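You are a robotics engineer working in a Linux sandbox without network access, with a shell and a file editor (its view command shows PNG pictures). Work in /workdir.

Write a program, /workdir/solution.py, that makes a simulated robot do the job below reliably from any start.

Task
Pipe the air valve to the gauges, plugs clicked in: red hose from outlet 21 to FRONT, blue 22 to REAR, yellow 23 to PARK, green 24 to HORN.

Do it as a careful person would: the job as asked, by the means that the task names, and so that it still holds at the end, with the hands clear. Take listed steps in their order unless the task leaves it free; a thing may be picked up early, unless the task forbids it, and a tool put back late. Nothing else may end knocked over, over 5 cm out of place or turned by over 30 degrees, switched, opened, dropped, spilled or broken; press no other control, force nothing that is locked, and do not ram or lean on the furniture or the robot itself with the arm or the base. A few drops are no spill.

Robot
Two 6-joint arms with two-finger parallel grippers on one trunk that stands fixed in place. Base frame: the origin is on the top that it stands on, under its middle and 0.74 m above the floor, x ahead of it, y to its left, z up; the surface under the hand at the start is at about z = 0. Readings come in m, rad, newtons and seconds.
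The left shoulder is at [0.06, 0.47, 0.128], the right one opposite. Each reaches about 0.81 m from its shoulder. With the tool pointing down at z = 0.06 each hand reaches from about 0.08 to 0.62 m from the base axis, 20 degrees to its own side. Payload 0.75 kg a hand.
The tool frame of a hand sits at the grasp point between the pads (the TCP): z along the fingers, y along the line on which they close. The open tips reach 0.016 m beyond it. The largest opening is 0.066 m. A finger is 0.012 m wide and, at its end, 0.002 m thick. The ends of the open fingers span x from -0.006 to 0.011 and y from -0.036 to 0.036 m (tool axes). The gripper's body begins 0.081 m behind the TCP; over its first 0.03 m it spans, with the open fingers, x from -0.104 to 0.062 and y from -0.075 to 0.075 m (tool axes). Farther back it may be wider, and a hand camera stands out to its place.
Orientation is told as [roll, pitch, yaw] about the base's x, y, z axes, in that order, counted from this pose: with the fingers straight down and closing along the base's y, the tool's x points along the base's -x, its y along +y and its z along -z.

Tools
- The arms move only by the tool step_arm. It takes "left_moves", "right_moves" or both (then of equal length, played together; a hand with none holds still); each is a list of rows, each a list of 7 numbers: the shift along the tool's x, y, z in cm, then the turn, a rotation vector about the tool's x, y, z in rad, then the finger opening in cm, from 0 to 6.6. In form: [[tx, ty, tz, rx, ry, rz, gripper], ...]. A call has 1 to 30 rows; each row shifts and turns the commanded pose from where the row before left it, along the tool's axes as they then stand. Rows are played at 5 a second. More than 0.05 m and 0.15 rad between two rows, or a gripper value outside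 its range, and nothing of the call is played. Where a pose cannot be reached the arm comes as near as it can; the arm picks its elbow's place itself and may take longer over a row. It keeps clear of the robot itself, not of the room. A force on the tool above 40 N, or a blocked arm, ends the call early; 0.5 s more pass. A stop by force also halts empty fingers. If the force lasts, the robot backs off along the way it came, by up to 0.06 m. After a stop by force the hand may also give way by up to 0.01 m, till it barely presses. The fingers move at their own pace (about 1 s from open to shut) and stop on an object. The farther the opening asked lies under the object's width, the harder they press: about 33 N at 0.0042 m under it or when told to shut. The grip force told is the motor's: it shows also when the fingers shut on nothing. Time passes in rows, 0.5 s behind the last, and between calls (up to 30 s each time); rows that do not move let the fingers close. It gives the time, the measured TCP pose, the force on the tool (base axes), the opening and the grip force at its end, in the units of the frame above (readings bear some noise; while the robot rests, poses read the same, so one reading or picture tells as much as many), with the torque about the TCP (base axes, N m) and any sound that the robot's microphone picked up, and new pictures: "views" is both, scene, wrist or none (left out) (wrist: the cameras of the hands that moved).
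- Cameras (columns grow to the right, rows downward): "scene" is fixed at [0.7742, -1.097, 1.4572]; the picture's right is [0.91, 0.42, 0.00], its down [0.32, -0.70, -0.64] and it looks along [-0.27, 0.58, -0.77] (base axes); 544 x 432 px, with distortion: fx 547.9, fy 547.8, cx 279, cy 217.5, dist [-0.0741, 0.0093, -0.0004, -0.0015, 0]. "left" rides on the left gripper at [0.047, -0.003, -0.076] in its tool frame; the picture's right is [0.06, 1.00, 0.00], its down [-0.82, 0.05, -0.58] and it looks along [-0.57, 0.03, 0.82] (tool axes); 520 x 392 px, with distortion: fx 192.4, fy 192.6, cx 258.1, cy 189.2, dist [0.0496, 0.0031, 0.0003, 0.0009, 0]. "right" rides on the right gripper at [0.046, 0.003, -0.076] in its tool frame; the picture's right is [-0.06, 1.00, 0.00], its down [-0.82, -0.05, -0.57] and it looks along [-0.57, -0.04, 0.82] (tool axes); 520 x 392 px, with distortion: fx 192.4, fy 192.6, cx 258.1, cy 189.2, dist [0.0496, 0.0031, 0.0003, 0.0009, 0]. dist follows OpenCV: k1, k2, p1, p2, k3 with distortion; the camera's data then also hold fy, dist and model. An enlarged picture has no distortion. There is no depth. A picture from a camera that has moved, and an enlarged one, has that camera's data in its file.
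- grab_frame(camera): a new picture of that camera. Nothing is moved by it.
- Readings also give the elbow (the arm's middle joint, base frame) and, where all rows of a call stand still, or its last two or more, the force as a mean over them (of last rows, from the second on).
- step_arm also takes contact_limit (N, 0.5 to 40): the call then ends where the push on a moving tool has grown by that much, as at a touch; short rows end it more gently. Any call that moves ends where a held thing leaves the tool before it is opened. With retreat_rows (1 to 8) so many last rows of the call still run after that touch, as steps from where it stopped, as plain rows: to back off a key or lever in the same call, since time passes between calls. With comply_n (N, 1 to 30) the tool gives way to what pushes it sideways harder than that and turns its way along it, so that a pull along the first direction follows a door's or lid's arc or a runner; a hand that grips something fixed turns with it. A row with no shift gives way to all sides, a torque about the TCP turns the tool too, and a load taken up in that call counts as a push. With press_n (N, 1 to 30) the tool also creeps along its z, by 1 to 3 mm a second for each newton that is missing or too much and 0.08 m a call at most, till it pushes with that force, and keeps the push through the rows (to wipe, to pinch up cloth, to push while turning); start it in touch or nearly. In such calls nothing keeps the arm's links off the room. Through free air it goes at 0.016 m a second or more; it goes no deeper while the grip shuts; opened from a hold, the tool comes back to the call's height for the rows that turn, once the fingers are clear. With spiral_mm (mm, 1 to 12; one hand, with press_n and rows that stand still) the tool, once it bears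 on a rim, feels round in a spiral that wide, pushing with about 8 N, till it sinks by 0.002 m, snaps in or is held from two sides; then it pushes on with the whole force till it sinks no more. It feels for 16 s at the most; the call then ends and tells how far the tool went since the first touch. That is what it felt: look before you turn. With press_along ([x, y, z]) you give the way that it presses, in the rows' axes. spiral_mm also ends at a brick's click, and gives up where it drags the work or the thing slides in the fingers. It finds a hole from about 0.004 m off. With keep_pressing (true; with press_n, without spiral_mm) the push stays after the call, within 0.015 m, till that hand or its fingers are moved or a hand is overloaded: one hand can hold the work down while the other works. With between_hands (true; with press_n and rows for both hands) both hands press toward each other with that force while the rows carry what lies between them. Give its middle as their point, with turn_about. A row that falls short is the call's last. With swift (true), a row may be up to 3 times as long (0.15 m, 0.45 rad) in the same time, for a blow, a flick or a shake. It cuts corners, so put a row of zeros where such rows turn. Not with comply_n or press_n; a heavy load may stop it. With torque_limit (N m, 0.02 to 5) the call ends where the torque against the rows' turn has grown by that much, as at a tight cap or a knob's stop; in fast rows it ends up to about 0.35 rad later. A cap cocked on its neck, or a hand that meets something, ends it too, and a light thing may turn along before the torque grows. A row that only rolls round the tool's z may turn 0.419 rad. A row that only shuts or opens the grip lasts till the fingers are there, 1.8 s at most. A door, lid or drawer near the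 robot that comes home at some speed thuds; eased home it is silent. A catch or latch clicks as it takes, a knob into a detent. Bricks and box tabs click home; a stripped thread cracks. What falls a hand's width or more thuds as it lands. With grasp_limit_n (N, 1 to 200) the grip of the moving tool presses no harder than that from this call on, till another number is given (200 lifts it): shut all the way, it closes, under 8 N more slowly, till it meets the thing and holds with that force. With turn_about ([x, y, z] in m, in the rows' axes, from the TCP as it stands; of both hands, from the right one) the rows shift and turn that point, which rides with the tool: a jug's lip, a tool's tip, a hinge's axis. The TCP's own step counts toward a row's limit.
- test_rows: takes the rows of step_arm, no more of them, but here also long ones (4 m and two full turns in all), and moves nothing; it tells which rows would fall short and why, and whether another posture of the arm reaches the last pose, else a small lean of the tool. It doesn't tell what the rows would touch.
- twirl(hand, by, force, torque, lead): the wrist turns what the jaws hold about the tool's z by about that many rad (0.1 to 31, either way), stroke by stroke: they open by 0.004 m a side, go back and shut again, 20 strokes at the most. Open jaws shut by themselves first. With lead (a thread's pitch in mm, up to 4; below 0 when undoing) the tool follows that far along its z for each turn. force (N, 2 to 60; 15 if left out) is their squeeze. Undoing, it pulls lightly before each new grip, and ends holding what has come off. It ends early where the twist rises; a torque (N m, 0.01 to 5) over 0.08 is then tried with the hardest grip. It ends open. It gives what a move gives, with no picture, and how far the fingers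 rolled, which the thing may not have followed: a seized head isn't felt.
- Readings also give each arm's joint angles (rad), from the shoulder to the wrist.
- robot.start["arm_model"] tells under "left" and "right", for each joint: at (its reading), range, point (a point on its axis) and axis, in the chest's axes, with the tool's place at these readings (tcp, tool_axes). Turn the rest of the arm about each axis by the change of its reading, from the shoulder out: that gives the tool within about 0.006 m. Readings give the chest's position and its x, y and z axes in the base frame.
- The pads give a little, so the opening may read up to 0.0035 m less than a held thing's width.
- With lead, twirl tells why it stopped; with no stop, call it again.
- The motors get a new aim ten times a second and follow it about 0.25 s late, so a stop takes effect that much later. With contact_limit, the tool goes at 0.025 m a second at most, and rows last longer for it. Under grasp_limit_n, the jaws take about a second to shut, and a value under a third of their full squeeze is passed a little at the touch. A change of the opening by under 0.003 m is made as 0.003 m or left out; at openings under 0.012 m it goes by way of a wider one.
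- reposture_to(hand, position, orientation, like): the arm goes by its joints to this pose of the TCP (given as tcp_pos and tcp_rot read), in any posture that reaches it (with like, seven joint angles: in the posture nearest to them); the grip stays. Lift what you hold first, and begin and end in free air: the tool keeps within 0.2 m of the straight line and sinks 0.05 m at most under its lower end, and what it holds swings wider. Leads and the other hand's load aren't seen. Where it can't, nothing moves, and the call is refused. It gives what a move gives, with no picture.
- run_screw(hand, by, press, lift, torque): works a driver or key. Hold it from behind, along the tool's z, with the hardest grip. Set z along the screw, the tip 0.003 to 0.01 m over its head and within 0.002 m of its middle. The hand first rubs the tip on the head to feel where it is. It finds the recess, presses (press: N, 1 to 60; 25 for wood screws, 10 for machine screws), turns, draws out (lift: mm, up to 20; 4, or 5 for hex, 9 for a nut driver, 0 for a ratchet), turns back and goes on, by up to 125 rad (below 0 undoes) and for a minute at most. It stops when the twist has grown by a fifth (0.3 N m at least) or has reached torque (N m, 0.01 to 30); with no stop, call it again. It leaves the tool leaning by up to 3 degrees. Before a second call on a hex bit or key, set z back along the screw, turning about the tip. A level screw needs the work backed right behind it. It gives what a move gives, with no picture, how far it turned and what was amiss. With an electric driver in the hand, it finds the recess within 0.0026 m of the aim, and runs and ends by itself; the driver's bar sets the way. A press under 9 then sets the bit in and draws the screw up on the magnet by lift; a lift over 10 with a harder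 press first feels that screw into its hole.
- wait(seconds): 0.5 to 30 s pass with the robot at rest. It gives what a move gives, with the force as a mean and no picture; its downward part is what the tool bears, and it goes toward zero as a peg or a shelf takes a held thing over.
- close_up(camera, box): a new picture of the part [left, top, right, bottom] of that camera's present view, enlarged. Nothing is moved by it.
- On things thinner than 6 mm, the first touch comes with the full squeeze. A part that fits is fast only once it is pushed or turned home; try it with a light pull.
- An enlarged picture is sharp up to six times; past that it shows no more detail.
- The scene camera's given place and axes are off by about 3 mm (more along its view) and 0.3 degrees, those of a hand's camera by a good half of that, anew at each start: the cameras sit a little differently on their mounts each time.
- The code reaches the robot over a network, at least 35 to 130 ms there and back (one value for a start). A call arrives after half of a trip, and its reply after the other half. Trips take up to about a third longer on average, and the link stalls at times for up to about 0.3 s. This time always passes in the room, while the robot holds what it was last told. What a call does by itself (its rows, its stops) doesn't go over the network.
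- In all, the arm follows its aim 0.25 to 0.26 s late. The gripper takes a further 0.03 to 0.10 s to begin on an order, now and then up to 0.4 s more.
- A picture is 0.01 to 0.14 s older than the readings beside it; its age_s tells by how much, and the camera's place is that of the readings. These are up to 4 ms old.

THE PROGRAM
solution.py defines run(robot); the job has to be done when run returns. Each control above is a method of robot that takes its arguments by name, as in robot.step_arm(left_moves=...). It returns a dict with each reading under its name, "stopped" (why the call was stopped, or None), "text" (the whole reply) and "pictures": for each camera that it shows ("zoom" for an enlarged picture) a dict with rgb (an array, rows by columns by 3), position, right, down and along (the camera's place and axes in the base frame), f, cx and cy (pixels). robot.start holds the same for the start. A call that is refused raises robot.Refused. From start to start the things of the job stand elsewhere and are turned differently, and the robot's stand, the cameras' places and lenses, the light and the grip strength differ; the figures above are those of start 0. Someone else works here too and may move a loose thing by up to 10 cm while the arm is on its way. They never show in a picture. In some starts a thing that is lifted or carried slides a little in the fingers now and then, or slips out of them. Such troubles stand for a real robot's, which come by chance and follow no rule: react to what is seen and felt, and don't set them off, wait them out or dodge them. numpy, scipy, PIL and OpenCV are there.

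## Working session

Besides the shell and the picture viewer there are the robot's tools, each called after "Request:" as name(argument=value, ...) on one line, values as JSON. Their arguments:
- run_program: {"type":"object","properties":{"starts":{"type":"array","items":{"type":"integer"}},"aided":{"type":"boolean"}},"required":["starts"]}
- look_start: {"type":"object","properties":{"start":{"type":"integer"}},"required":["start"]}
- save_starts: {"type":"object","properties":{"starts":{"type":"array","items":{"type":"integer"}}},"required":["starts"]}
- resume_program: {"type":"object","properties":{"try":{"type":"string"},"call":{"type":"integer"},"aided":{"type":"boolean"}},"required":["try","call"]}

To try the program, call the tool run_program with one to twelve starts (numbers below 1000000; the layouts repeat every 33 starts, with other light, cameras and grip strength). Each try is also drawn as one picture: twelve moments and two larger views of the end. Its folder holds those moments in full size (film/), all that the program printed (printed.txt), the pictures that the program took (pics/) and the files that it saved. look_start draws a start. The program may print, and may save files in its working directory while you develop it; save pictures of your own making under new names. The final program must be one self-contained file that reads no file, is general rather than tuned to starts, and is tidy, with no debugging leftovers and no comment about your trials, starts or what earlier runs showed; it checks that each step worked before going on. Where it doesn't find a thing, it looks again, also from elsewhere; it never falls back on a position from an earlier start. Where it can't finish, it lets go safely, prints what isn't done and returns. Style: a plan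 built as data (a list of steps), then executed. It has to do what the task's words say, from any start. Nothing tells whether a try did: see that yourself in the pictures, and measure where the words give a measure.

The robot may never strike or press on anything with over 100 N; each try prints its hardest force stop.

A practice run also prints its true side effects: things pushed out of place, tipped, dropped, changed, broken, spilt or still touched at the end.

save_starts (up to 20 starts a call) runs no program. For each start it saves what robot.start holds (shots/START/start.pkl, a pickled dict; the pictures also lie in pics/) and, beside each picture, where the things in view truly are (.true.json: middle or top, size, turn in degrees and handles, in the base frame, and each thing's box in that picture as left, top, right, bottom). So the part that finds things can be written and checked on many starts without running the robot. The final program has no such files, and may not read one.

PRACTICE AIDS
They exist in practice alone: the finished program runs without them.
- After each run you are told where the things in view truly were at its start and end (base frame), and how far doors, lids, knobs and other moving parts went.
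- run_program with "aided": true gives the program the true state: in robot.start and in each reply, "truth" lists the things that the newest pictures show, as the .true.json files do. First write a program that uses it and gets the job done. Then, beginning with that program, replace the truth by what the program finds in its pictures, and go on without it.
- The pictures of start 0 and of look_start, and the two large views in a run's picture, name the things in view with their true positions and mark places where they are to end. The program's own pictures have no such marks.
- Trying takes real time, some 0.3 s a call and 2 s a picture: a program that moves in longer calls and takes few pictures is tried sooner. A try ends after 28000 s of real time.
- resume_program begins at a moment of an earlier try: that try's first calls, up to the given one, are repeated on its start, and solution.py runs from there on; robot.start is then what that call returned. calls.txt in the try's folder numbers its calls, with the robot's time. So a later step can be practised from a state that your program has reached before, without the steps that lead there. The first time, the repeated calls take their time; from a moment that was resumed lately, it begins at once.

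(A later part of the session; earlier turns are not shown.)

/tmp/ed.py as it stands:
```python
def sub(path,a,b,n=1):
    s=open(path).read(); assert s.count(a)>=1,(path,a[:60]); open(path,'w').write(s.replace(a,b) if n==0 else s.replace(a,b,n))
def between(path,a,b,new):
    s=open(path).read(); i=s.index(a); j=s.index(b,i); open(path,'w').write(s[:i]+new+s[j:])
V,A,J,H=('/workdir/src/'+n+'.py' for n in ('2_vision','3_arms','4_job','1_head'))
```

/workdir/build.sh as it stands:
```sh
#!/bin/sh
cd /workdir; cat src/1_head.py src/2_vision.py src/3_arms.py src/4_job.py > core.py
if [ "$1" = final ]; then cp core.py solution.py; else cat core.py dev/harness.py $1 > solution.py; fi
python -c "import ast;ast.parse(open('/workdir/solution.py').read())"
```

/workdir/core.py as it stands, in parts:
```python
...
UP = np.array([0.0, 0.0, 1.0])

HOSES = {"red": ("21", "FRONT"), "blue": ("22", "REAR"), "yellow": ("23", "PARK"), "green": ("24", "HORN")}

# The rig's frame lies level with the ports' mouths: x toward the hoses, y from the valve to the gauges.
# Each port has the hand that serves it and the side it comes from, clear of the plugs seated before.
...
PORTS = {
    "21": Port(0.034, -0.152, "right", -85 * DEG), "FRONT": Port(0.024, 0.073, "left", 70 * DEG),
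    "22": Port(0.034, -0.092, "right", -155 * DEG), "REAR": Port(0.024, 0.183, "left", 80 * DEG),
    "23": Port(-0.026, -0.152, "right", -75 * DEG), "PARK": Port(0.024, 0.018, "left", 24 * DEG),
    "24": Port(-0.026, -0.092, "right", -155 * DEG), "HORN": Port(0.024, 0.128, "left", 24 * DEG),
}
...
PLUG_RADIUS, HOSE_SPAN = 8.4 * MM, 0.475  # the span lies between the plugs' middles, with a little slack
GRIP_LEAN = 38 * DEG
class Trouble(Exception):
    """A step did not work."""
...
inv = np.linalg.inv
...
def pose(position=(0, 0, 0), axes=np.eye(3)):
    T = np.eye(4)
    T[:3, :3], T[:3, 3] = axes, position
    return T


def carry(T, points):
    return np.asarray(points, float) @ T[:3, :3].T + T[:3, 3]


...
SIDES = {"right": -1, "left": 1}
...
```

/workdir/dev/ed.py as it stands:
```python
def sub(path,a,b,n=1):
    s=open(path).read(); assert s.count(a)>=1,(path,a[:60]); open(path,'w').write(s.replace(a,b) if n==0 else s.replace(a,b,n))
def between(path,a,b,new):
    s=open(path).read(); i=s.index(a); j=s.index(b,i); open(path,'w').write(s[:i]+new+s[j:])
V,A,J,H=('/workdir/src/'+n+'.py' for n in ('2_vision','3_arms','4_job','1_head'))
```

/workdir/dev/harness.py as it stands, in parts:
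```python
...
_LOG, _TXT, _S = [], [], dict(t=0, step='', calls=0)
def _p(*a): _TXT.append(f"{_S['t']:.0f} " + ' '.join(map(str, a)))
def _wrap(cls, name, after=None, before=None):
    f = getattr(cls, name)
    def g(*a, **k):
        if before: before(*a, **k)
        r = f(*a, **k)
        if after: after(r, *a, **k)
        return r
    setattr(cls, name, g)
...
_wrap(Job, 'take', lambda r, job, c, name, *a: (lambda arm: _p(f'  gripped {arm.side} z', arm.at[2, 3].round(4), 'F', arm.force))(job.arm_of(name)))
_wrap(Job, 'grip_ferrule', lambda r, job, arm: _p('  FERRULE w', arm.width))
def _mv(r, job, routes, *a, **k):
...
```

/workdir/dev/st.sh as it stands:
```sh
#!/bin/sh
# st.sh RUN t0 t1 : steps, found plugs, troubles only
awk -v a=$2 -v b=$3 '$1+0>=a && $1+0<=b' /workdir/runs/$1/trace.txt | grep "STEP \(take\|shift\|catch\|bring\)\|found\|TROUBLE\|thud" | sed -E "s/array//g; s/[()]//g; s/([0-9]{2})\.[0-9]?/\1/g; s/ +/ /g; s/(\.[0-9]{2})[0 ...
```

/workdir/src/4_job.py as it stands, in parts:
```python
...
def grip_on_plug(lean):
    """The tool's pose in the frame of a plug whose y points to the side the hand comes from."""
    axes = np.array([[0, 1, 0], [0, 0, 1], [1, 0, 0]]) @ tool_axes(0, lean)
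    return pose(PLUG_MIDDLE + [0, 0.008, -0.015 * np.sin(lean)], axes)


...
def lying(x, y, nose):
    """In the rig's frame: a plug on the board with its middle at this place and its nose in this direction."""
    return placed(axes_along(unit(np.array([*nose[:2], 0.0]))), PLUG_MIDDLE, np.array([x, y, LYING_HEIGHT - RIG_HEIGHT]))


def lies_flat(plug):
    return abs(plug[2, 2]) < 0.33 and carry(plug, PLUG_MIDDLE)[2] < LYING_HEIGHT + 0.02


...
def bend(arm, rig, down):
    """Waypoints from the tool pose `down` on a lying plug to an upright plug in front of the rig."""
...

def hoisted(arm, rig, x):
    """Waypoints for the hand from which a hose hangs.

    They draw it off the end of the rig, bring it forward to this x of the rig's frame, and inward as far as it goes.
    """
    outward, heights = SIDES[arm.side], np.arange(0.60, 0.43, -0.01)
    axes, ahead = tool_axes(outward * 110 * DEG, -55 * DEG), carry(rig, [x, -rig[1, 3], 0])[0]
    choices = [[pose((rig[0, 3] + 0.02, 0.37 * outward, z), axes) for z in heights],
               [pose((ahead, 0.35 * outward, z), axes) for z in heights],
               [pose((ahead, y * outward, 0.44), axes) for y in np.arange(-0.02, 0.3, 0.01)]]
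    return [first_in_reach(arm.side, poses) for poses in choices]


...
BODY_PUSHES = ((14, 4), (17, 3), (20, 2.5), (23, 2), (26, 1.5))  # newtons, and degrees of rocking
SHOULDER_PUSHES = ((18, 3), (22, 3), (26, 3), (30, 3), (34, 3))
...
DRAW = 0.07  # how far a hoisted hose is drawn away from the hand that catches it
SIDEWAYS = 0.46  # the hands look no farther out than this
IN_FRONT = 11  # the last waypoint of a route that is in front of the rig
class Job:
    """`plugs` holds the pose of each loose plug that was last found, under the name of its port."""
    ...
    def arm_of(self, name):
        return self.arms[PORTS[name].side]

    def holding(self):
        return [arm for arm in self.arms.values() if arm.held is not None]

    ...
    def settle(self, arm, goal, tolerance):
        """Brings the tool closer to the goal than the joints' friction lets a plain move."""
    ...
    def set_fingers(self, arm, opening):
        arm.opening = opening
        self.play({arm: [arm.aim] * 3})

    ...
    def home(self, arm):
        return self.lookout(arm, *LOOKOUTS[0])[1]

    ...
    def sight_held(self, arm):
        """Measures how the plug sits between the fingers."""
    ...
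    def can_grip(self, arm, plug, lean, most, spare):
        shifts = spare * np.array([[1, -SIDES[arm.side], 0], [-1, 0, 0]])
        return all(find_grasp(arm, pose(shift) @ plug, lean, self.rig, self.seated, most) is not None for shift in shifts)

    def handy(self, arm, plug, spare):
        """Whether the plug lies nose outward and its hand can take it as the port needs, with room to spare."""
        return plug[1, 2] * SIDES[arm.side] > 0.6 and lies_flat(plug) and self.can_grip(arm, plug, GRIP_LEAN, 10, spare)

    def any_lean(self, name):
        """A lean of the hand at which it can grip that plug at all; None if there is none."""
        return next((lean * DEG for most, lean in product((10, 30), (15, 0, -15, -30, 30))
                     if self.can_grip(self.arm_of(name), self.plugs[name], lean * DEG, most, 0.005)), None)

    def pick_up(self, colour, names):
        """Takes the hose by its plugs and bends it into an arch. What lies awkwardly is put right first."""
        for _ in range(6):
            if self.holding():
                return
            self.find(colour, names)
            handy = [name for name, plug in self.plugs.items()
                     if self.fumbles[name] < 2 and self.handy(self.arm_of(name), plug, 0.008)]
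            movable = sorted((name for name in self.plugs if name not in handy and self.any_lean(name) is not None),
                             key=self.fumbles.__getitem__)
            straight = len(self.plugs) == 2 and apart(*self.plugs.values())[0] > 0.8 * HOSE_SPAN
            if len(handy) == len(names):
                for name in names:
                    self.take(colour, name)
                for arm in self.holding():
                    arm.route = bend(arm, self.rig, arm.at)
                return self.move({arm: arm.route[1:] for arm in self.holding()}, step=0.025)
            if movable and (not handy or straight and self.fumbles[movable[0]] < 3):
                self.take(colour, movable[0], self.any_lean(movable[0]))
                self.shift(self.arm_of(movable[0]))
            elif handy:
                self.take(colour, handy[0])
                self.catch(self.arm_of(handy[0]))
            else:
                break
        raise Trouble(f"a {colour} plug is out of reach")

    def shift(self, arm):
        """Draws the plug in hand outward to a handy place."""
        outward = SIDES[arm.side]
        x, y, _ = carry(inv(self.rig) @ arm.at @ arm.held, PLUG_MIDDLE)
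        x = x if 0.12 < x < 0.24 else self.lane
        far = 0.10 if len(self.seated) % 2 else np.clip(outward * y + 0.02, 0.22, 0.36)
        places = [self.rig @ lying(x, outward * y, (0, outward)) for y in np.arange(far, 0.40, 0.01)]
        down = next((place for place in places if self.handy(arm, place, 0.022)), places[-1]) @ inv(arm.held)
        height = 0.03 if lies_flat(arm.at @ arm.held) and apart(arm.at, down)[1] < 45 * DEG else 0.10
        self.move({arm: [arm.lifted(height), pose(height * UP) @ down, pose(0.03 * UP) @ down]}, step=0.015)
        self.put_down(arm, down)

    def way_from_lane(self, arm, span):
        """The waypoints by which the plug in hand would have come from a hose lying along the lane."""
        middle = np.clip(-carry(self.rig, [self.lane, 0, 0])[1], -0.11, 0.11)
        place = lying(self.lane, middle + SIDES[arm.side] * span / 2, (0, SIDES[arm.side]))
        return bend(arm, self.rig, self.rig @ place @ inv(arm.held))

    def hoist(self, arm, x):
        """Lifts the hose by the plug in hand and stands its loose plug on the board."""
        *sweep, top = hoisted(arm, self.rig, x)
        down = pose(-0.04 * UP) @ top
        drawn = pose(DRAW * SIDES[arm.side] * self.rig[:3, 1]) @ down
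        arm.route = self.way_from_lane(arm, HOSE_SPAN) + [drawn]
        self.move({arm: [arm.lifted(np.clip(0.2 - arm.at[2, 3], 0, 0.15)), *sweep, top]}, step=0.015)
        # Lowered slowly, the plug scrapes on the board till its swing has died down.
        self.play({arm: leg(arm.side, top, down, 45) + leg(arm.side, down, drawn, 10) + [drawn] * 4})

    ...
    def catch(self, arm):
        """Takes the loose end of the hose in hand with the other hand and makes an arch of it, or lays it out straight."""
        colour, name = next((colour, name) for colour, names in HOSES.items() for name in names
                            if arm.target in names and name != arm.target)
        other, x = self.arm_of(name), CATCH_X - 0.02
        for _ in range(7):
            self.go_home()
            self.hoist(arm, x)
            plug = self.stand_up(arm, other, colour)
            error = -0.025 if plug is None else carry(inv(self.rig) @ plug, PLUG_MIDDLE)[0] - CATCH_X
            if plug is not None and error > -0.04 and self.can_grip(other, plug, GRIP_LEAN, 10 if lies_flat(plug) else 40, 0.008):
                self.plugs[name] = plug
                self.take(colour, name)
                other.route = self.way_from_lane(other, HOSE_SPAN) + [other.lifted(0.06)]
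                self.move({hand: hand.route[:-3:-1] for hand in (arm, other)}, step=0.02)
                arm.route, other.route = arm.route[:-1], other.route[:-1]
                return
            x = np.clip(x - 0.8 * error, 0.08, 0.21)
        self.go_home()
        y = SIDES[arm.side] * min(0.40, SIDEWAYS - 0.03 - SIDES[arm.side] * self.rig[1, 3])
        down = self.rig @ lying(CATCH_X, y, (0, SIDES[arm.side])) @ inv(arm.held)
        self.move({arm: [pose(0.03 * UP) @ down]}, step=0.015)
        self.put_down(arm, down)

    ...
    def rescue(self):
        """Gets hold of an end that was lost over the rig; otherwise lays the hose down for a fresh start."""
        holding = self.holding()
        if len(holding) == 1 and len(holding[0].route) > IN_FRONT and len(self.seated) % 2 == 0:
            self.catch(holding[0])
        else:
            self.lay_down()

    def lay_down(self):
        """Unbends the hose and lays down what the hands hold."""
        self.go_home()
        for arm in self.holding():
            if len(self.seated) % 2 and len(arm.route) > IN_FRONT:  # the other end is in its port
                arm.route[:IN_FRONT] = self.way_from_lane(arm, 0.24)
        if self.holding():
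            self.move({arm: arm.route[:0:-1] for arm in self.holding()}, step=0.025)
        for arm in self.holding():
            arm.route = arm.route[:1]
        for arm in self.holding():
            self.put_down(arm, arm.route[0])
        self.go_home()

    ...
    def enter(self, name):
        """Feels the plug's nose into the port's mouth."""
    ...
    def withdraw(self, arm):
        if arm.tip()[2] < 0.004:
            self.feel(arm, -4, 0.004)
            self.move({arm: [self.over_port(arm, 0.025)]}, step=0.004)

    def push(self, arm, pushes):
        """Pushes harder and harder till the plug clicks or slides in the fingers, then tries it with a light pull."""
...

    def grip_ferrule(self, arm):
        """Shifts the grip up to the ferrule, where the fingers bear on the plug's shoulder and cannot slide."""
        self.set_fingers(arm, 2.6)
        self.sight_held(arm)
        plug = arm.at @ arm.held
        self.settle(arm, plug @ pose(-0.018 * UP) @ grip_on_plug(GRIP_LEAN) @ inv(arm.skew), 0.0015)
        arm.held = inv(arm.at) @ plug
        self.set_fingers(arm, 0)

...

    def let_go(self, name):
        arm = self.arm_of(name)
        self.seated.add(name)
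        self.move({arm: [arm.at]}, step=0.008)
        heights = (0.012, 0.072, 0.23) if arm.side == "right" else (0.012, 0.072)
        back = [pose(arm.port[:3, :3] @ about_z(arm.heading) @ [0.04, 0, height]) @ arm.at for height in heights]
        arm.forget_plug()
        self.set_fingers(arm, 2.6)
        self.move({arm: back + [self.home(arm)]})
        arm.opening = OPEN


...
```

Request:
run_program(starts=[405,416], aided=true)

```text
start 405: the program ran to its end; ended at 2386 s after 1283 calls; force stops 0; side effects: none; picture: runs/057_start405/film.png
truly, at the start (base frame, m): red air hose middle [0.363, -0.013, 0.016]; red hose plug middle [0.377, -0.266, 0.019], turned -86.0 degrees; red hose plug middle [0.351, 0.241, 0.019], turned -85.0 degrees; blue air hose middle [0.443, -0.009, 0.016]; blue hose plug middle [0.457, -0.262, 0.019], turned -86.0 degrees; blue hose plug middle [0.431, 0.245, 0.019], turned -86.0 degrees; yellow air hose middle [0.327, -0.079, 0.016]; yellow hose plug middle [0.34, -0.332, 0.019], turned -86.0 degrees; yellow hose plug middle [0.315, 0.175, 0.019], turned -86.0 degrees; green air hose middle [0.407, -0.075, 0.016]; green hose plug middle [0.42, -0.328, 0.019], turned -86.0 degrees; green hose plug middle [0.395, 0.179, 0.019], turned -86.0 degrees; air valve test rig middle [0.22, -0.052, 0.058], turned 93.0 degrees; air valve job board middle [0.308, -0.047, 0.006], turned 93.0 degrees
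truly, at the end (base frame, m): red air hose middle [0.299, -0.076, 0.164]; red hose plug middle [0.254, -0.199, 0.07], turned 70.0 degrees; red hose plug middle [0.232, 0.025, 0.07], turned 105.0 degrees; blue air hose middle [0.367, -0.039, 0.125]; blue hose plug middle [0.251, -0.139, 0.07], turned 59.0 degrees; blue hose plug middle [0.436, 0.149, 0.023], turned 6.0 degrees; yellow air hose middle [0.327, -0.08, 0.016]; yellow hose plug middle [0.34, -0.333, 0.019], turned -87.0 degrees; yellow hose plug middle [0.313, 0.174, 0.019], turned -86.0 degrees; green air hose middle [0.433, -0.078, 0.015]; green hose plug middle [0.419, -0.331, 0.019], turned -89.0 degrees; green hose plug middle [0.481, 0.169, 0.009], turned 74.0 degrees; air valve job board middle [0.308, -0.048, 0.006], turned 93.0 degrees; air valve test rig middle [0.214, -0.051, 0.058], turned 93.0 degrees
58s [take red FRONT] Step pick_up did not work: the plug slipped out of the left hand.
211s [click 21] Step click did not work: the plug does not click into port 21.
550s [click REAR] Step click did not work: the plug does not click into port REAR.
555s [retreat ] Step retreat did not work: the plug slipped out of the left hand.
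820s [shift left] Step pick_up did not work: a blue plug is out of reach.
942s [find blue ['REAR']] Step pick_up did not work: a blue plug is out of reach.
1161s [shift left] Step pick_up did not work: a blue plug is out of reach.
1389s [shift left] Step pick_up did not work: a blue plug is out of reach.
1622s [shift left] Step pick_up did not work: a blue plug is out of reach.
1862s [shift left] Step pick_up did not work: a blue plug is out of reach.
1912s [find blue ['REAR']] Step pick_up did not work: a blue plug is out of reach.
2150s [shift left] Step pick_up did not work: a blue plug is out of reach.
2378s [shift left] Step pick_up did not work: a blue plug is out of reach.
Not done: the blue hose is not clicked into REAR.
Not done: the yellow hose is not clicked into 23.
Not done: the yellow hose is not clicked into PARK.
Not done: the green hose is not clicked into 24.
Not done: the green hose is not clicked into HORN.
seated 3 real 5338

start 416: the program ran to its end; ended at 3708 s after 1736 calls; force stops 0; side effects: none; picture: runs/057_start416/film.png
truly, at the start (base frame, m): red air hose middle [0.398, 0.088, 0.016]; red hose plug middle [0.402, -0.166, 0.019], turned -89.0 degrees; red hose plug middle [0.396, 0.341, 0.019], turned -88.0 degrees; blue air hose middle [0.478, 0.088, 0.016]; blue hose plug middle [0.482, -0.165, 0.019], turned -88.0 degrees; blue hose plug middle [0.476, 0.342, 0.019], turned -88.0 degrees; yellow air hose middle [0.359, 0.023, 0.016]; yellow hose plug middle [0.363, -0.23, 0.019], turned -89.0 degrees; yellow hose plug middle [0.357, 0.277, 0.019], turned -88.0 degrees; green air hose middle [0.439, 0.024, 0.016]; green hose plug middle [0.443, -0.229, 0.019], turned -89.0 degrees; green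 hose plug middle [0.437, 0.278, 0.019], turned -88.0 degrees; air valve test rig middle [0.253, 0.054, 0.058], turned 91.0 degrees; air valve job board middle [0.341, 0.055, 0.006], turned 91.0 degrees
truly, at the end (base frame, m): red air hose middle [0.235, -0.012, 0.119]; red hose plug middle [0.284, -0.098, 0.07], turned 134.0 degrees; red hose plug middle [0.273, 0.128, 0.07], turned 58.0 degrees; blue air hose middle [0.404, 0.008, 0.1]; blue hose plug middle [0.284, -0.038, 0.07], turned 51.0 degrees; blue hose plug middle [0.396, 0.166, 0.019], turned 37.0 degrees; yellow air hose middle [0.347, 0.026, 0.016]; yellow hose plug middle [0.359, -0.227, 0.019], turned -85.0 degrees; yellow hose plug middle [0.353, 0.279, 0.019], turned -96.0 degrees; green air hose middle [0.447, 0.023, 0.016]; green hose plug middle [0.442, -0.23, 0.019], turned -92.0 degrees; green hose plug middle [0.437, 0.276, 0.019], turned -85.0 degrees; air valve job board middle [0.342, 0.055, 0.006], turned 91.0 degrees; air valve test rig middle [0.251, 0.052, 0.058], turned 90.0 degrees
141s [click 21] Step click did not work: the plug does not click into port 21.
146s [retreat ] Step retreat did not work: the plug slipped out of the right hand.
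535s [click REAR] Step click did not work: the plug does not click into port REAR.
992s [shift left] Step pick_up did not work: a blue plug is out of reach.
1343s [shift left] Step pick_up did not work: a blue plug is out of reach.
1680s [shift left] Step pick_up did not work: a blue plug is out of reach.
1969s [shift left] Step pick_up did not work: a blue plug is out of reach.
2218s [shift left] Step pick_up did not work: a blue plug is out of reach.
2483s [shift left] Step pick_up did not work: a blue plug is out of reach.
2759s [shift left] Step pick_up did not work: a blue plug is out of reach.
3042s [shift left] Step pick_up did not work: a blue plug is out of reach.
3409s [shift left] Step pick_up did not work: a blue plug is out of reach.
3700s [shift left] Step pick_up did not work: a blue plug is out of reach.
Not done: the blue hose is not clicked into REAR.
Not done: the yellow hose is not clicked into 23.
Not done: the yellow hose is not clicked into PARK.
Not done: the green hose is not clicked into 24.
Not done: the green hose is not clicked into HORN.
seated 3 real 7725
```

```bash
cd /workdir && dev/st.sh 057_start416 530 1400; echo; dev/st.sh 057_start405 545 1000
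```

```text
535 TROUBLE the plug does not click into port REAR
650 found {'REAR': [152, 65, -32], [-0.5, 0.9, 0. ]}
650 STEP take blue REAR 0.26
667 STEP shift left
704 found {'REAR': [169, 105, -19], [-0.6, 0.8, -0. ]}
704 STEP take blue REAR 0.26
724 STEP shift left
817 found {'REAR': [143, 106, -34], [-0.6, 0.8, -0. ]}
817 STEP take blue REAR 0.26
830 STEP shift left
870 found {'REAR': [165, 108, -21], [-0.6, 0.8, -0. ]}
870 STEP take blue REAR 0.26
882 STEP shift left
919 found {'REAR': [165, 110, -22], [-0.6, 0.8, -0. ]}
919 STEP take blue REAR 0.26
935 STEP shift left
970 found {'REAR': [164, 110, -21], [-0.6, 0.8, -0. ]}
970 STEP take blue REAR 0.26
983 STEP shift left
992 TROUBLE a blue plug is out of reach
1082 found {'REAR': [141, 105, -33], [-0.6, 0.8, -0. ]}
1082 STEP take blue REAR 0.26
1095 STEP shift left
1128 found {'REAR': [164, 107, -21], [-0.6, 0.8, -0. ]}
1128 STEP take blue REAR 0.26
1140 STEP shift left
1177 found {'REAR': [166, 106, -21], [-0.6, 0.8, -0. ]}
1177 STEP take blue REAR 0.26
1190 STEP shift left
1226 found {'REAR': [166, 109, -21], [-0.6, 0.8, -0. ]}
1226 STEP take blue REAR 0.26
1239 STEP shift left
1271 found {'REAR': [164, 110, -23], [-0.6, 0.8, -0. ]}
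1271 STEP take blue REAR 0.26
1287 STEP shift left
1321 found {'REAR': [163, 108, -22], [-0.6, 0.8, -0. ]}
1321 STEP take blue REAR 0.26
1334 STEP shift left
1343 TROUBLE a blue plug is out of reach
1372 found {'REAR': [163, 108, -22], [-0.6, 0.8, -0. ]}
1372 STEP take blue REAR 0.26
1385 STEP shift left

550 TROUBLE the plug does not click into port REAR
555 TROUBLE the plug slipped out of the left hand
606 found {'REAR': [ 35 , 165, 28], [-0.1, -0. , -1. ]}
606 STEP take blue REAR 0.26
622 STEP shift left
645 found {'REAR': [145, 159, -28], [-0.4, 0.7, -0.5]}
645 STEP take blue REAR 0.26
666 STEP shift left
685 found {'REAR': [154 , 169, -26], [-0.4, 0.8, -0.5]}
685 STEP take blue REAR 0.26
698 STEP shift left
717 found {'REAR': [165, 171, -26], [-0.3, 0.8, -0.5]}
717 STEP take blue REAR 0.26
730 STEP shift left
750 found {'REAR': [176, 178, -28], [-0.3, 0.8, -0.5]}
750 STEP take blue REAR 0.26
773 STEP shift left
796 found {'REAR': [184, 180, -28], [-0.2, 0.8, -0.5]}
796 STEP take blue REAR 0.26
809 STEP shift left
820 TROUBLE a blue plug is out of reach
833 found {'REAR': [67, 57, 9.3], [-0.2, -0.9, -0.4]}
833 STEP take blue REAR 0.26
886 STEP shift left
910 found {'REAR': [204, 196, -32], [-0.2, 0.9, -0.3]}
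910 STEP take blue REAR 0.26
926 STEP shift left
942 found {'REAR': [ 47, -77 , 15], [-0. , 0.1, -1. ]}
942 TROUBLE a blue plug is out of reach
959 found {'REAR': [206, 203, -35], [-0.1, 0.9, -0.4]}
959 STEP take blue REAR 0.26
972 STEP shift left
995 found {'REAR': [210, 204, -34], [-0.1, 0.9, -0.4]}
995 STEP take blue REAR 0.26
```

View /workdir/runs/057_start416/film.png

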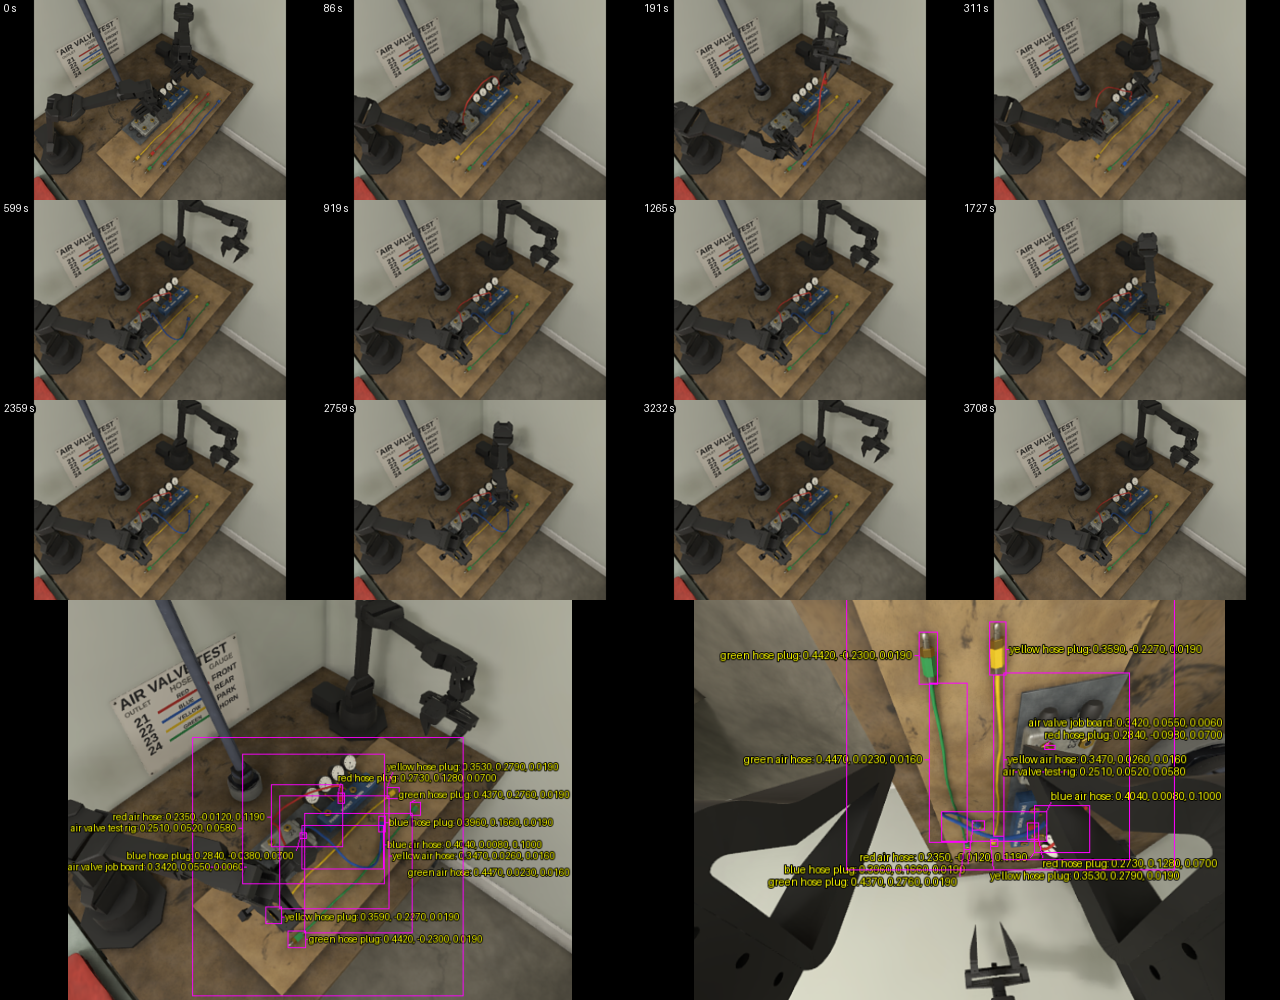

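```bash
cd /workdir/dev && python - <<'EOF'
from ed import *
sub(H, '''HOSES = {"red": ("21", "FRONT"), "blue": ("22", "REAR"), "yellow": ("23", "PARK"), "green": ("24", "HORN")}
''', '''HOSES = {"red": ("21", "FRONT"), "blue": ("22", "REAR"), "yellow": ("23", "PARK"), "green": ("24", "HORN")}
OTHER_END = {name: other for ends in HOSES.values() for name, other in (ends, ends[::-1])}
''')
sub(J, '''SIDEWAYS = 0.46 ''', '''TETHER = 0.33  # how far along the rig a plug is laid from its hose's seated end
SIDEWAYS = 0.46 ''')
between(J, '    def handy(self, arm, plug, spare):', '    def any_lean', '''    def can_take(self, arm, plug, spare=0.008):
        """Whether the hand can take the plug as its port needs, with room to spare."""
        return self.can_grip(arm, plug, GRIP_LEAN, 10 if lies_flat(plug) else 40, spare)

    def handy(self, name, plug):
        """Whether the plug can be taken as it lies. For an arch it has to lie flat and nose outward."""
        arm = self.arm_of(name)
        laid_out = plug[1, 2] * SIDES[arm.side] > 0.6 and lies_flat(plug)
        return (laid_out or OTHER_END[name] in self.seated) and self.can_take(arm, plug)

''')
sub(J, '''            handy = [name for name, plug in self.plugs.items()
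                     if self.fumbles[name] < 2 and self.handy(self.arm_of(name), plug, 0.008)]
''', '''            handy = [name for name, plug in self.plugs.items() if self.fumbles[name] < 2 and self.handy(name, plug)]
''')
between(J, '        far = 0.10 if len(self.seated) % 2', '        height = 0.03 if lies_flat', '''        far = np.clip(outward * y + 0.02, 0.22, 0.36)
        if OTHER_END[arm.target] in self.seated:
            x, far = self.lane, outward * self.along_lane(arm)
        places = [self.rig @ lying(x, outward * y, (0, outward)) for y in np.arange(far, 0.40, 0.01)]
        down = next((place for place in places if self.can_take(arm, place, 0.022)), places[-1]) @ inv(arm.held)
''')
between(J, '    def way_from_lane(self, arm, span):', '    def hoist', '''    def along_lane(self, arm):
        """The y in the rig's frame at which the plug in hand lies when its hose is drawn out."""
        outward, other = SIDES[arm.side], OTHER_END[arm.target]
        if other in self.seated:
            return PORTS[other].y + outward * TETHER
        return np.clip(-carry(self.rig, [self.lane, 0, 0])[1], -0.11, 0.11) + outward * HOSE_SPAN / 2

    def way_from_lane(self, arm):
        """The waypoints by which the plug in hand would have come from a hose lying along the lane."""
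        place = lying(self.lane, self.along_lane(arm), (0, SIDES[arm.side]))
        return bend(arm, self.rig, self.rig @ place @ inv(arm.held))

''')
sub(J, 'self.way_from_lane(arm, HOSE_SPAN)', 'self.way_from_lane(arm)')
sub(J, 'self.way_from_lane(other, HOSE_SPAN)', 'self.way_from_lane(other)')
sub(J, '''            if len(self.seated) % 2 and len(arm.route) > IN_FRONT:  # the other end is in its port
                arm.route[:IN_FRONT] = self.way_from_lane(arm, 0.24)
''', '''            if OTHER_END[arm.target] in self.seated and len(arm.route) > IN_FRONT:
                arm.route[:IN_FRONT] = self.way_from_lane(arm)
''')
sub(J, 'and len(holding[0].route) > IN_FRONT and len(self.seated) % 2 == 0:', 'and len(holding[0].route) > IN_FRONT and OTHER_END[holding[0].target] not in self.seated:')
sub(J, '''        colour, name = next((colour, name) for colour, names in HOSES.items() for name in names
                            if arm.target in names and name != arm.target)
''', '''        colour, name = next(colour for colour in HOSES if arm.target in HOSES[colour]), OTHER_END[arm.target]
''')
sub(J, 'self.can_grip(other, plug, GRIP_LEAN, 10 if lies_flat(plug) else 40, 0.008):', 'self.can_take(other, plug):')
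between(J, '    def grip_ferrule(self, arm):', '    def let_go', '''    def regrip(self, arm, higher):
        """Grips the plug that stands in its port anew, this much above the usual place."""
        self.set_fingers(arm, 2.6)
        self.sight_held(arm)
        plug = arm.at @ arm.held
        self.settle(arm, plug @ pose(-higher * UP) @ grip_on_plug(GRIP_LEAN) @ inv(arm.skew), 0.0015)
        arm.held = inv(arm.at) @ plug
        self.set_fingers(arm, 0)

    def click(self, name):
        """Pushes the plug home. If it does not click, it is drawn out and set in again."""
        arm = self.arm_of(name)
        for again in (False, True, True):
            if again:
                self.withdraw(arm)
                self.enter(name)
            self.push(arm, BODY_PUSHES)
            if not arm.snapped:  # from the ferrule, the fingers bear on the plug's shoulder and cannot slide
                self.regrip(arm, 0.018)
                self.push(arm, SHOULDER_PUSHES)
            if arm.snapped:
                return
            self.regrip(arm, 0)
        raise Trouble(f"the plug does not click into port {name}")

''')
sub('/workdir/dev/harness.py', "_wrap(Job, 'grip_ferrule', lambda r, job, arm: _p('  FERRULE w', arm.width))", "_wrap(Job, 'regrip', lambda r, job, arm, h: _p('  FERRULE' if h else '  BODY', 'w', arm.width))")
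EOF
cat > inj3.py <<'EOF'

# ---- no-click bench (dev only): some pushes are too light
_WEAK = Counter({'21': 2, 'FRONT': 0, 'REAR': 6, 'PARK': 2, 'HORN': 6})
_push = Job.push
def _push2(job, arm, pushes):
    if _WEAK[arm.target] > 0:
        _WEAK[arm.target] -= 1; pushes = ((11, 3),); _p('INJECT weak', arm.target)
    _push(job, arm, pushes)
Job.push = _push2
def _cap(job, *a, **k):
    if _S["t"] > 1700: raise RuntimeError('time cap')
_wrap(Job, 'move', before=_cap)
EOF
cd .. && grep -n "seated) % 2" src/*.py; ./build.sh dev/inj3.py
```

```text
(no output)
```

Request:
run_program(starts=[405,416,422,426], aided=true)

```text
start 405: the program ran to its end; ended at 1627 s after 839 calls; force stops 1, the hardest at 44 N; side effects: none; picture: runs/058_start405/film.png
truly, at the start (base frame, m): red air hose middle [0.363, -0.013, 0.016]; red hose plug middle [0.377, -0.266, 0.019], turned -86.0 degrees; red hose plug middle [0.351, 0.241, 0.019], turned -85.0 degrees; blue air hose middle [0.443, -0.009, 0.016]; blue hose plug middle [0.457, -0.262, 0.019], turned -86.0 degrees; blue hose plug middle [0.431, 0.245, 0.019], turned -86.0 degrees; yellow air hose middle [0.327, -0.079, 0.016]; yellow hose plug middle [0.34, -0.332, 0.019], turned -86.0 degrees; yellow hose plug middle [0.315, 0.175, 0.019], turned -86.0 degrees; green air hose middle [0.407, -0.075, 0.016]; green hose plug middle [0.42, -0.328, 0.019], turned -86.0 degrees; green hose plug middle [0.395, 0.179, 0.019], turned -86.0 degrees; air valve test rig middle [0.22, -0.052, 0.058], turned 93.0 degrees; air valve job board middle [0.308, -0.047, 0.006], turned 93.0 degrees
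truly, at the end (base frame, m): red air hose middle [0.242, -0.104, 0.195]; red hose plug middle [0.256, -0.209, 0.07], turned 70.0 degrees; red hose plug middle [0.234, 0.016, 0.07], turned 103.0 degrees; blue air hose middle [0.222, -0.024, 0.186]; blue hose plug middle [0.253, -0.149, 0.07], turned 60.0 degrees; blue hose plug middle [0.23, 0.125, 0.07], turned 112.0 degrees; yellow air hose middle [0.2, -0.099, 0.188]; yellow hose plug middle [0.196, -0.212, 0.07], turned 139.0 degrees; yellow hose plug middle [0.238, -0.039, 0.07], turned -4.0 degrees; green air hose middle [0.201, -0.037, 0.197]; green hose plug middle [0.192, -0.152, 0.07], turned 59.0 degrees; green hose plug middle [0.232, 0.07, 0.075], turned 29.0 degrees; air valve job board middle [0.308, -0.048, 0.006], turned 93.0 degrees; air valve test rig middle [0.216, -0.061, 0.058], turned 93.0 degrees
374s [click REAR] Step click did not work: the plug slipped out of the left hand.
575s [enter REAR] Step click did not work: the plug slipped out of the left hand.
673s [enter REAR] Step enter did not work: port REAR is not seen.
729s [take blue REAR] Step pick_up did not work: the left hand has a poor grip on the blue plug.
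925s [catch right] Step pick_up did not work: the plug slipped out of the right hand.
1423s [click HORN] Step click did not work: the plug slipped out of the left hand.
1449s [find green ['HORN']] Step pick_up did not work: a move was stopped: stopped in row 8 (left hand): the arm was blocked (upper arm on something outside); the commanded pose is now the measured one.
1470s [find green ['HORN']] Step pick_up did not work: a move was stopped: stopped in row 8 (left hand): the arm was blocked (upper arm on something outside); the commanded pose is now the measured one.
1492s [find green ['HORN']] Step pick_up did not work: a move was stopped: stopped in row 8 (left hand): the arm was blocked (upper arm on something outside); the commanded pose is now the measured one.
1513s [find green ['HORN']] Step pick_up did not work: a move was stopped: stopped in row 8 (left hand): the arm was blocked (upper arm on something outside); the commanded pose is now the measured one.
1534s [find green ['HORN']] Step pick_up did not work: a move was stopped: stopped in row 8 (left hand): the arm was blocked (upper arm on something outside); the commanded pose is now the measured one.
1596s [find green ['HORN']] Step pick_up did not work: no green plug is found.
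1618s [take green HORN] Step pick_up did not work: a move was stopped: stopped in row 8 (left hand): the force on the tool passed its limit at 44 N (the readings are from after the stop); the commanded pose is now the measured one.
Not done: the green hose is not clicked into HORN.
seated 7 real 4109

start 416: the program ran to its end; ended at 1552 s after 832 calls; force stops 1, the hardest at 41 N; side effects: none; picture: runs/058_start416/film.png
truly, at the start (base frame, m): red air hose middle [0.398, 0.088, 0.016]; red hose plug middle [0.402, -0.166, 0.019], turned -89.0 degrees; red hose plug middle [0.396, 0.341, 0.019], turned -88.0 degrees; blue air hose middle [0.478, 0.088, 0.016]; blue hose plug middle [0.482, -0.165, 0.019], turned -88.0 degrees; blue hose plug middle [0.476, 0.342, 0.019], turned -88.0 degrees; yellow air hose middle [0.359, 0.023, 0.016]; yellow hose plug middle [0.363, -0.23, 0.019], turned -89.0 degrees; yellow hose plug middle [0.357, 0.277, 0.019], turned -88.0 degrees; green air hose middle [0.439, 0.024, 0.016]; green hose plug middle [0.443, -0.229, 0.019], turned -89.0 degrees; green hose plug middle [0.437, 0.278, 0.019], turned -88.0 degrees; air valve test rig middle [0.253, 0.054, 0.058], turned 91.0 degrees; air valve job board middle [0.341, 0.055, 0.006], turned 91.0 degrees
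truly, at the end (base frame, m): red air hose middle [0.276, -0.015, 0.195]; red hose plug middle [0.283, -0.128, 0.07], turned 91.0 degrees; red hose plug middle [0.278, 0.097, 0.07], turned 73.0 degrees; blue air hose middle [0.275, 0.067, 0.188]; blue hose plug middle [0.28, 0.206, 0.07], turned 115.0 degrees; yellow air hose middle [0.259, -0.043, 0.198]; yellow hose plug middle [0.223, -0.127, 0.07], turned 90.0 degrees; yellow hose plug middle [0.277, 0.042, 0.07], turned 51.0 degrees; green air hose middle [0.252, 0.042, 0.198]; green hose plug middle [0.224, -0.067, 0.071], turned 55.0 degrees; green hose plug middle [0.278, 0.152, 0.074], turned 26.0 degrees; air valve test rig middle [0.254, 0.022, 0.058], turned 89.0 degrees; air valve job board middle [0.341, 0.054, 0.006], turned 91.0 degrees
552s [enter REAR] Step click did not work: the plug does not click into port REAR.
1104s [enter HORN] Step click did not work: the plug slipped out of the left hand.
1136s [take green HORN] Step pick_up did not work: a move was stopped: stopped in row 5 (left hand): the force on the tool passed its limit at 41 N (the readings are from after the stop); the commanded pose is now the measured one.
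1151s [find green ['HORN']] Step pick_up did not work: a green plug is out of reach.
1204s [find green ['HORN']] Step pick_up did not work: no green plug is found.
1254s [find green ['HORN']] Step pick_up did not work: no green plug is found.
1307s [find green ['HORN']] Step pick_up did not work: no green plug is found.
1320s [find green ['HORN']] Step pick_up did not work: a green plug is out of reach.
1333s [find green ['HORN']] Step pick_up did not work: a green plug is out of reach.
1388s [find green ['HORN']] Step pick_up did not work: no green plug is found.
1442s [find green ['HORN']] Step pick_up did not work: no green plug is found.
1493s [find green ['HORN']] Step pick_up did not work: no green plug is found.
1546s [find green ['HORN']] Step pick_up did not work: no green plug is found.
Not done: the green hose is not clicked into HORN.
seated 7 real 3751

start 422: the program ran to its end; ended at 1211 s after 673 calls; force stops 0; side effects: none; picture: runs/058_start422/film.png
truly, at the start (base frame, m): red air hose middle [0.417, 0.051, 0.016]; red hose plug middle [0.424, -0.202, 0.019], turned -88.0 degrees; red hose plug middle [0.411, 0.304, 0.019], turned -87.0 degrees; blue air hose middle [0.497, 0.053, 0.016]; blue hose plug middle [0.504, -0.2, 0.019], turned -88.0 degrees; blue hose plug middle [0.491, 0.306, 0.019], turned -87.0 degrees; yellow air hose middle [0.378, -0.014, 0.016]; yellow hose plug middle [0.385, -0.267, 0.019], turned -88.0 degrees; yellow hose plug middle [0.373, 0.239, 0.019], turned -87.0 degrees; green air hose middle [0.458, -0.012, 0.016]; green hose plug middle [0.465, -0.265, 0.019], turned -88.0 degrees; green hose plug middle [0.453, 0.241, 0.019], turned -87.0 degrees; air valve test rig middle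 [0.272, 0.015, 0.058], turned 91.0 degrees; air valve job board middle [0.36, 0.018, 0.006], turned 91.0 degrees
truly, at the end (base frame, m): red air hose middle [0.293, -0.022, 0.195]; red hose plug middle [0.306, -0.135, 0.071], turned 71.0 degrees; red hose plug middle [0.29, 0.09, 0.07], turned 75.0 degrees; blue air hose middle [0.285, 0.064, 0.187]; blue hose plug middle [0.304, -0.074, 0.07], turned 60.0 degrees; blue hose plug middle [0.288, 0.2, 0.07], turned 54.0 degrees; yellow air hose middle [0.276, -0.051, 0.198]; yellow hose plug middle [0.292, 0.036, 0.07], turned 28.0 degrees; green air hose middle [0.265, 0.033, 0.198]; green hose plug middle [0.288, 0.145, 0.075], turned 28.0 degrees; air valve job board middle [0.36, 0.018, 0.006], turned 91.0 degrees; air valve test rig middle [0.27, 0.015, 0.058], turned 91.0 degrees
522s [enter REAR] Step click did not work: the plug does not click into port REAR.
1002s [click HORN] Step click did not work: the plug slipped out of the left hand.
1004s [retreat ] Step retreat did not work: a move was stopped: stopped in row 3 (left hand): the held thing left the tool; the commanded pose is now the measured one.
1025s [find green ['HORN']] Step pick_up did not work: a green plug is out of reach.
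1040s [find green ['HORN']] Step pick_up did not work: a green plug is out of reach.
1095s [find green ['HORN']] Step pick_up did not work: no green plug is found.
1111s [find green ['HORN']] Step pick_up did not work: a green plug is out of reach.
1127s [find green ['HORN']] Step pick_up did not work: a green plug is out of reach.
1142s [find green ['HORN']] Step pick_up did not work: a green plug is out of reach.
1158s [find green ['HORN']] Step pick_up did not work: a green plug is out of reach.
1174s [find green ['HORN']] Step pick_up did not work: a green plug is out of reach.
1189s [find green ['HORN']] Step pick_up did not work: a green plug is out of reach.
1205s [find green ['HORN']] Step pick_up did not work: a green plug is out of reach.
Not done: the green hose is not clicked into HORN.
seated 7 real 3238

start 426: the program ran to its end; ended at 963 s after 484 calls; force stops 1, the hardest at 48 N; side effects: air rig was pushed out of place; picture: runs/058_start426/film.png
truly, at the start (base frame, m): red air hose middle [0.394, 0.01, 0.016]; red hose plug middle [0.423, -0.242, 0.019], turned -83.0 degrees; red hose plug middle [0.367, 0.262, 0.019], turned -82.0 degrees; blue air hose middle [0.474, 0.019, 0.016]; blue hose plug middle [0.502, -0.233, 0.019], turned -83.0 degrees; blue hose plug middle [0.447, 0.271, 0.019], turned -82.0 degrees; yellow air hose middle [0.362, -0.058, 0.016]; yellow hose plug middle [0.39, -0.31, 0.019], turned -83.0 degrees; yellow hose plug middle [0.335, 0.194, 0.019], turned -82.0 degrees; green air hose middle [0.441, -0.049, 0.016]; green hose plug middle [0.47, -0.301, 0.019], turned -83.0 degrees; green hose plug middle [0.414, 0.203, 0.019], turned -82.0 degrees; air valve test rig middle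 [0.253, -0.037, 0.058], turned 96.0 degrees; air valve job board middle [0.341, -0.028, 0.006], turned 96.0 degrees
truly, at the end (base frame, m): red air hose middle [0.424, 0.014, 0.039]; red hose plug middle [0.449, 0.234, 0.028], turned 124.0 degrees; red hose plug middle [0.429, -0.235, 0.019], turned -14.0 degrees; blue air hose middle [0.509, 0.032, 0.006]; blue hose plug middle [0.515, -0.22, 0.019], turned -92.0 degrees; blue hose plug middle [0.499, 0.285, 0.007], turned -90.0 degrees; yellow air hose middle [0.489, 0.074, 0.013]; yellow hose plug middle [0.452, -0.17, 0.019], turned 158.0 degrees; yellow hose plug middle [0.453, 0.321, 0.02], turned 16.0 degrees; green air hose middle [0.51, 0.008, 0.01]; green hose plug middle [0.458, -0.234, 0.019], turned -114.0 degrees; green hose plug middle [0.483, 0.255, 0.008], turned 107.0 degrees; air valve test rig middle [0.286, 0.219, 0.057], turned 149.0 degrees; air valve job board middle [0.341, -0.028, 0.006], turned 96.0 degrees
123s [click 21] Step click did not work: the plug slipped out of the right hand.
630s [enter 21] Step enter did not work: port 21 is not seen.
651s [lay_down ] Step rescue did not work: a move was stopped: stopped in row 1 (left hand): the force on the tool passed its limit at 48 N (the readings are from after the stop); the commanded pose is now the measured one.
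680s [survey ] Step survey did not work: the rig is not found.
711s [survey ] Step survey did not work: the rig is not found.
742s [survey ] Step survey did not work: the rig is not found.
773s [survey ] Step survey did not work: the rig is not found.
804s [survey ] Step survey did not work: the rig is not found.
835s [survey ] Step survey did not work: the rig is not found.
864s [survey ] Step survey did not work: the rig is not found.
894s [survey ] Step survey did not work: the rig is not found.
924s [survey ] Step survey did not work: the rig is not found.
954s [survey ] Step survey did not work: the rig is not found.
Not done: the red hose is not clicked into 21.
Not done: the red hose is not clicked into FRONT.
Not done: the blue hose is not clicked into 22.
Not done: the blue hose is not clicked into REAR.
Not done: the yellow hose is not clicked into 23.
Not done: the yellow hose is not clicked into PARK.
Not done: the green hose is not clicked into 24.
Not done: the green hose is not clicked into HORN.
seated 0 real 2125
```

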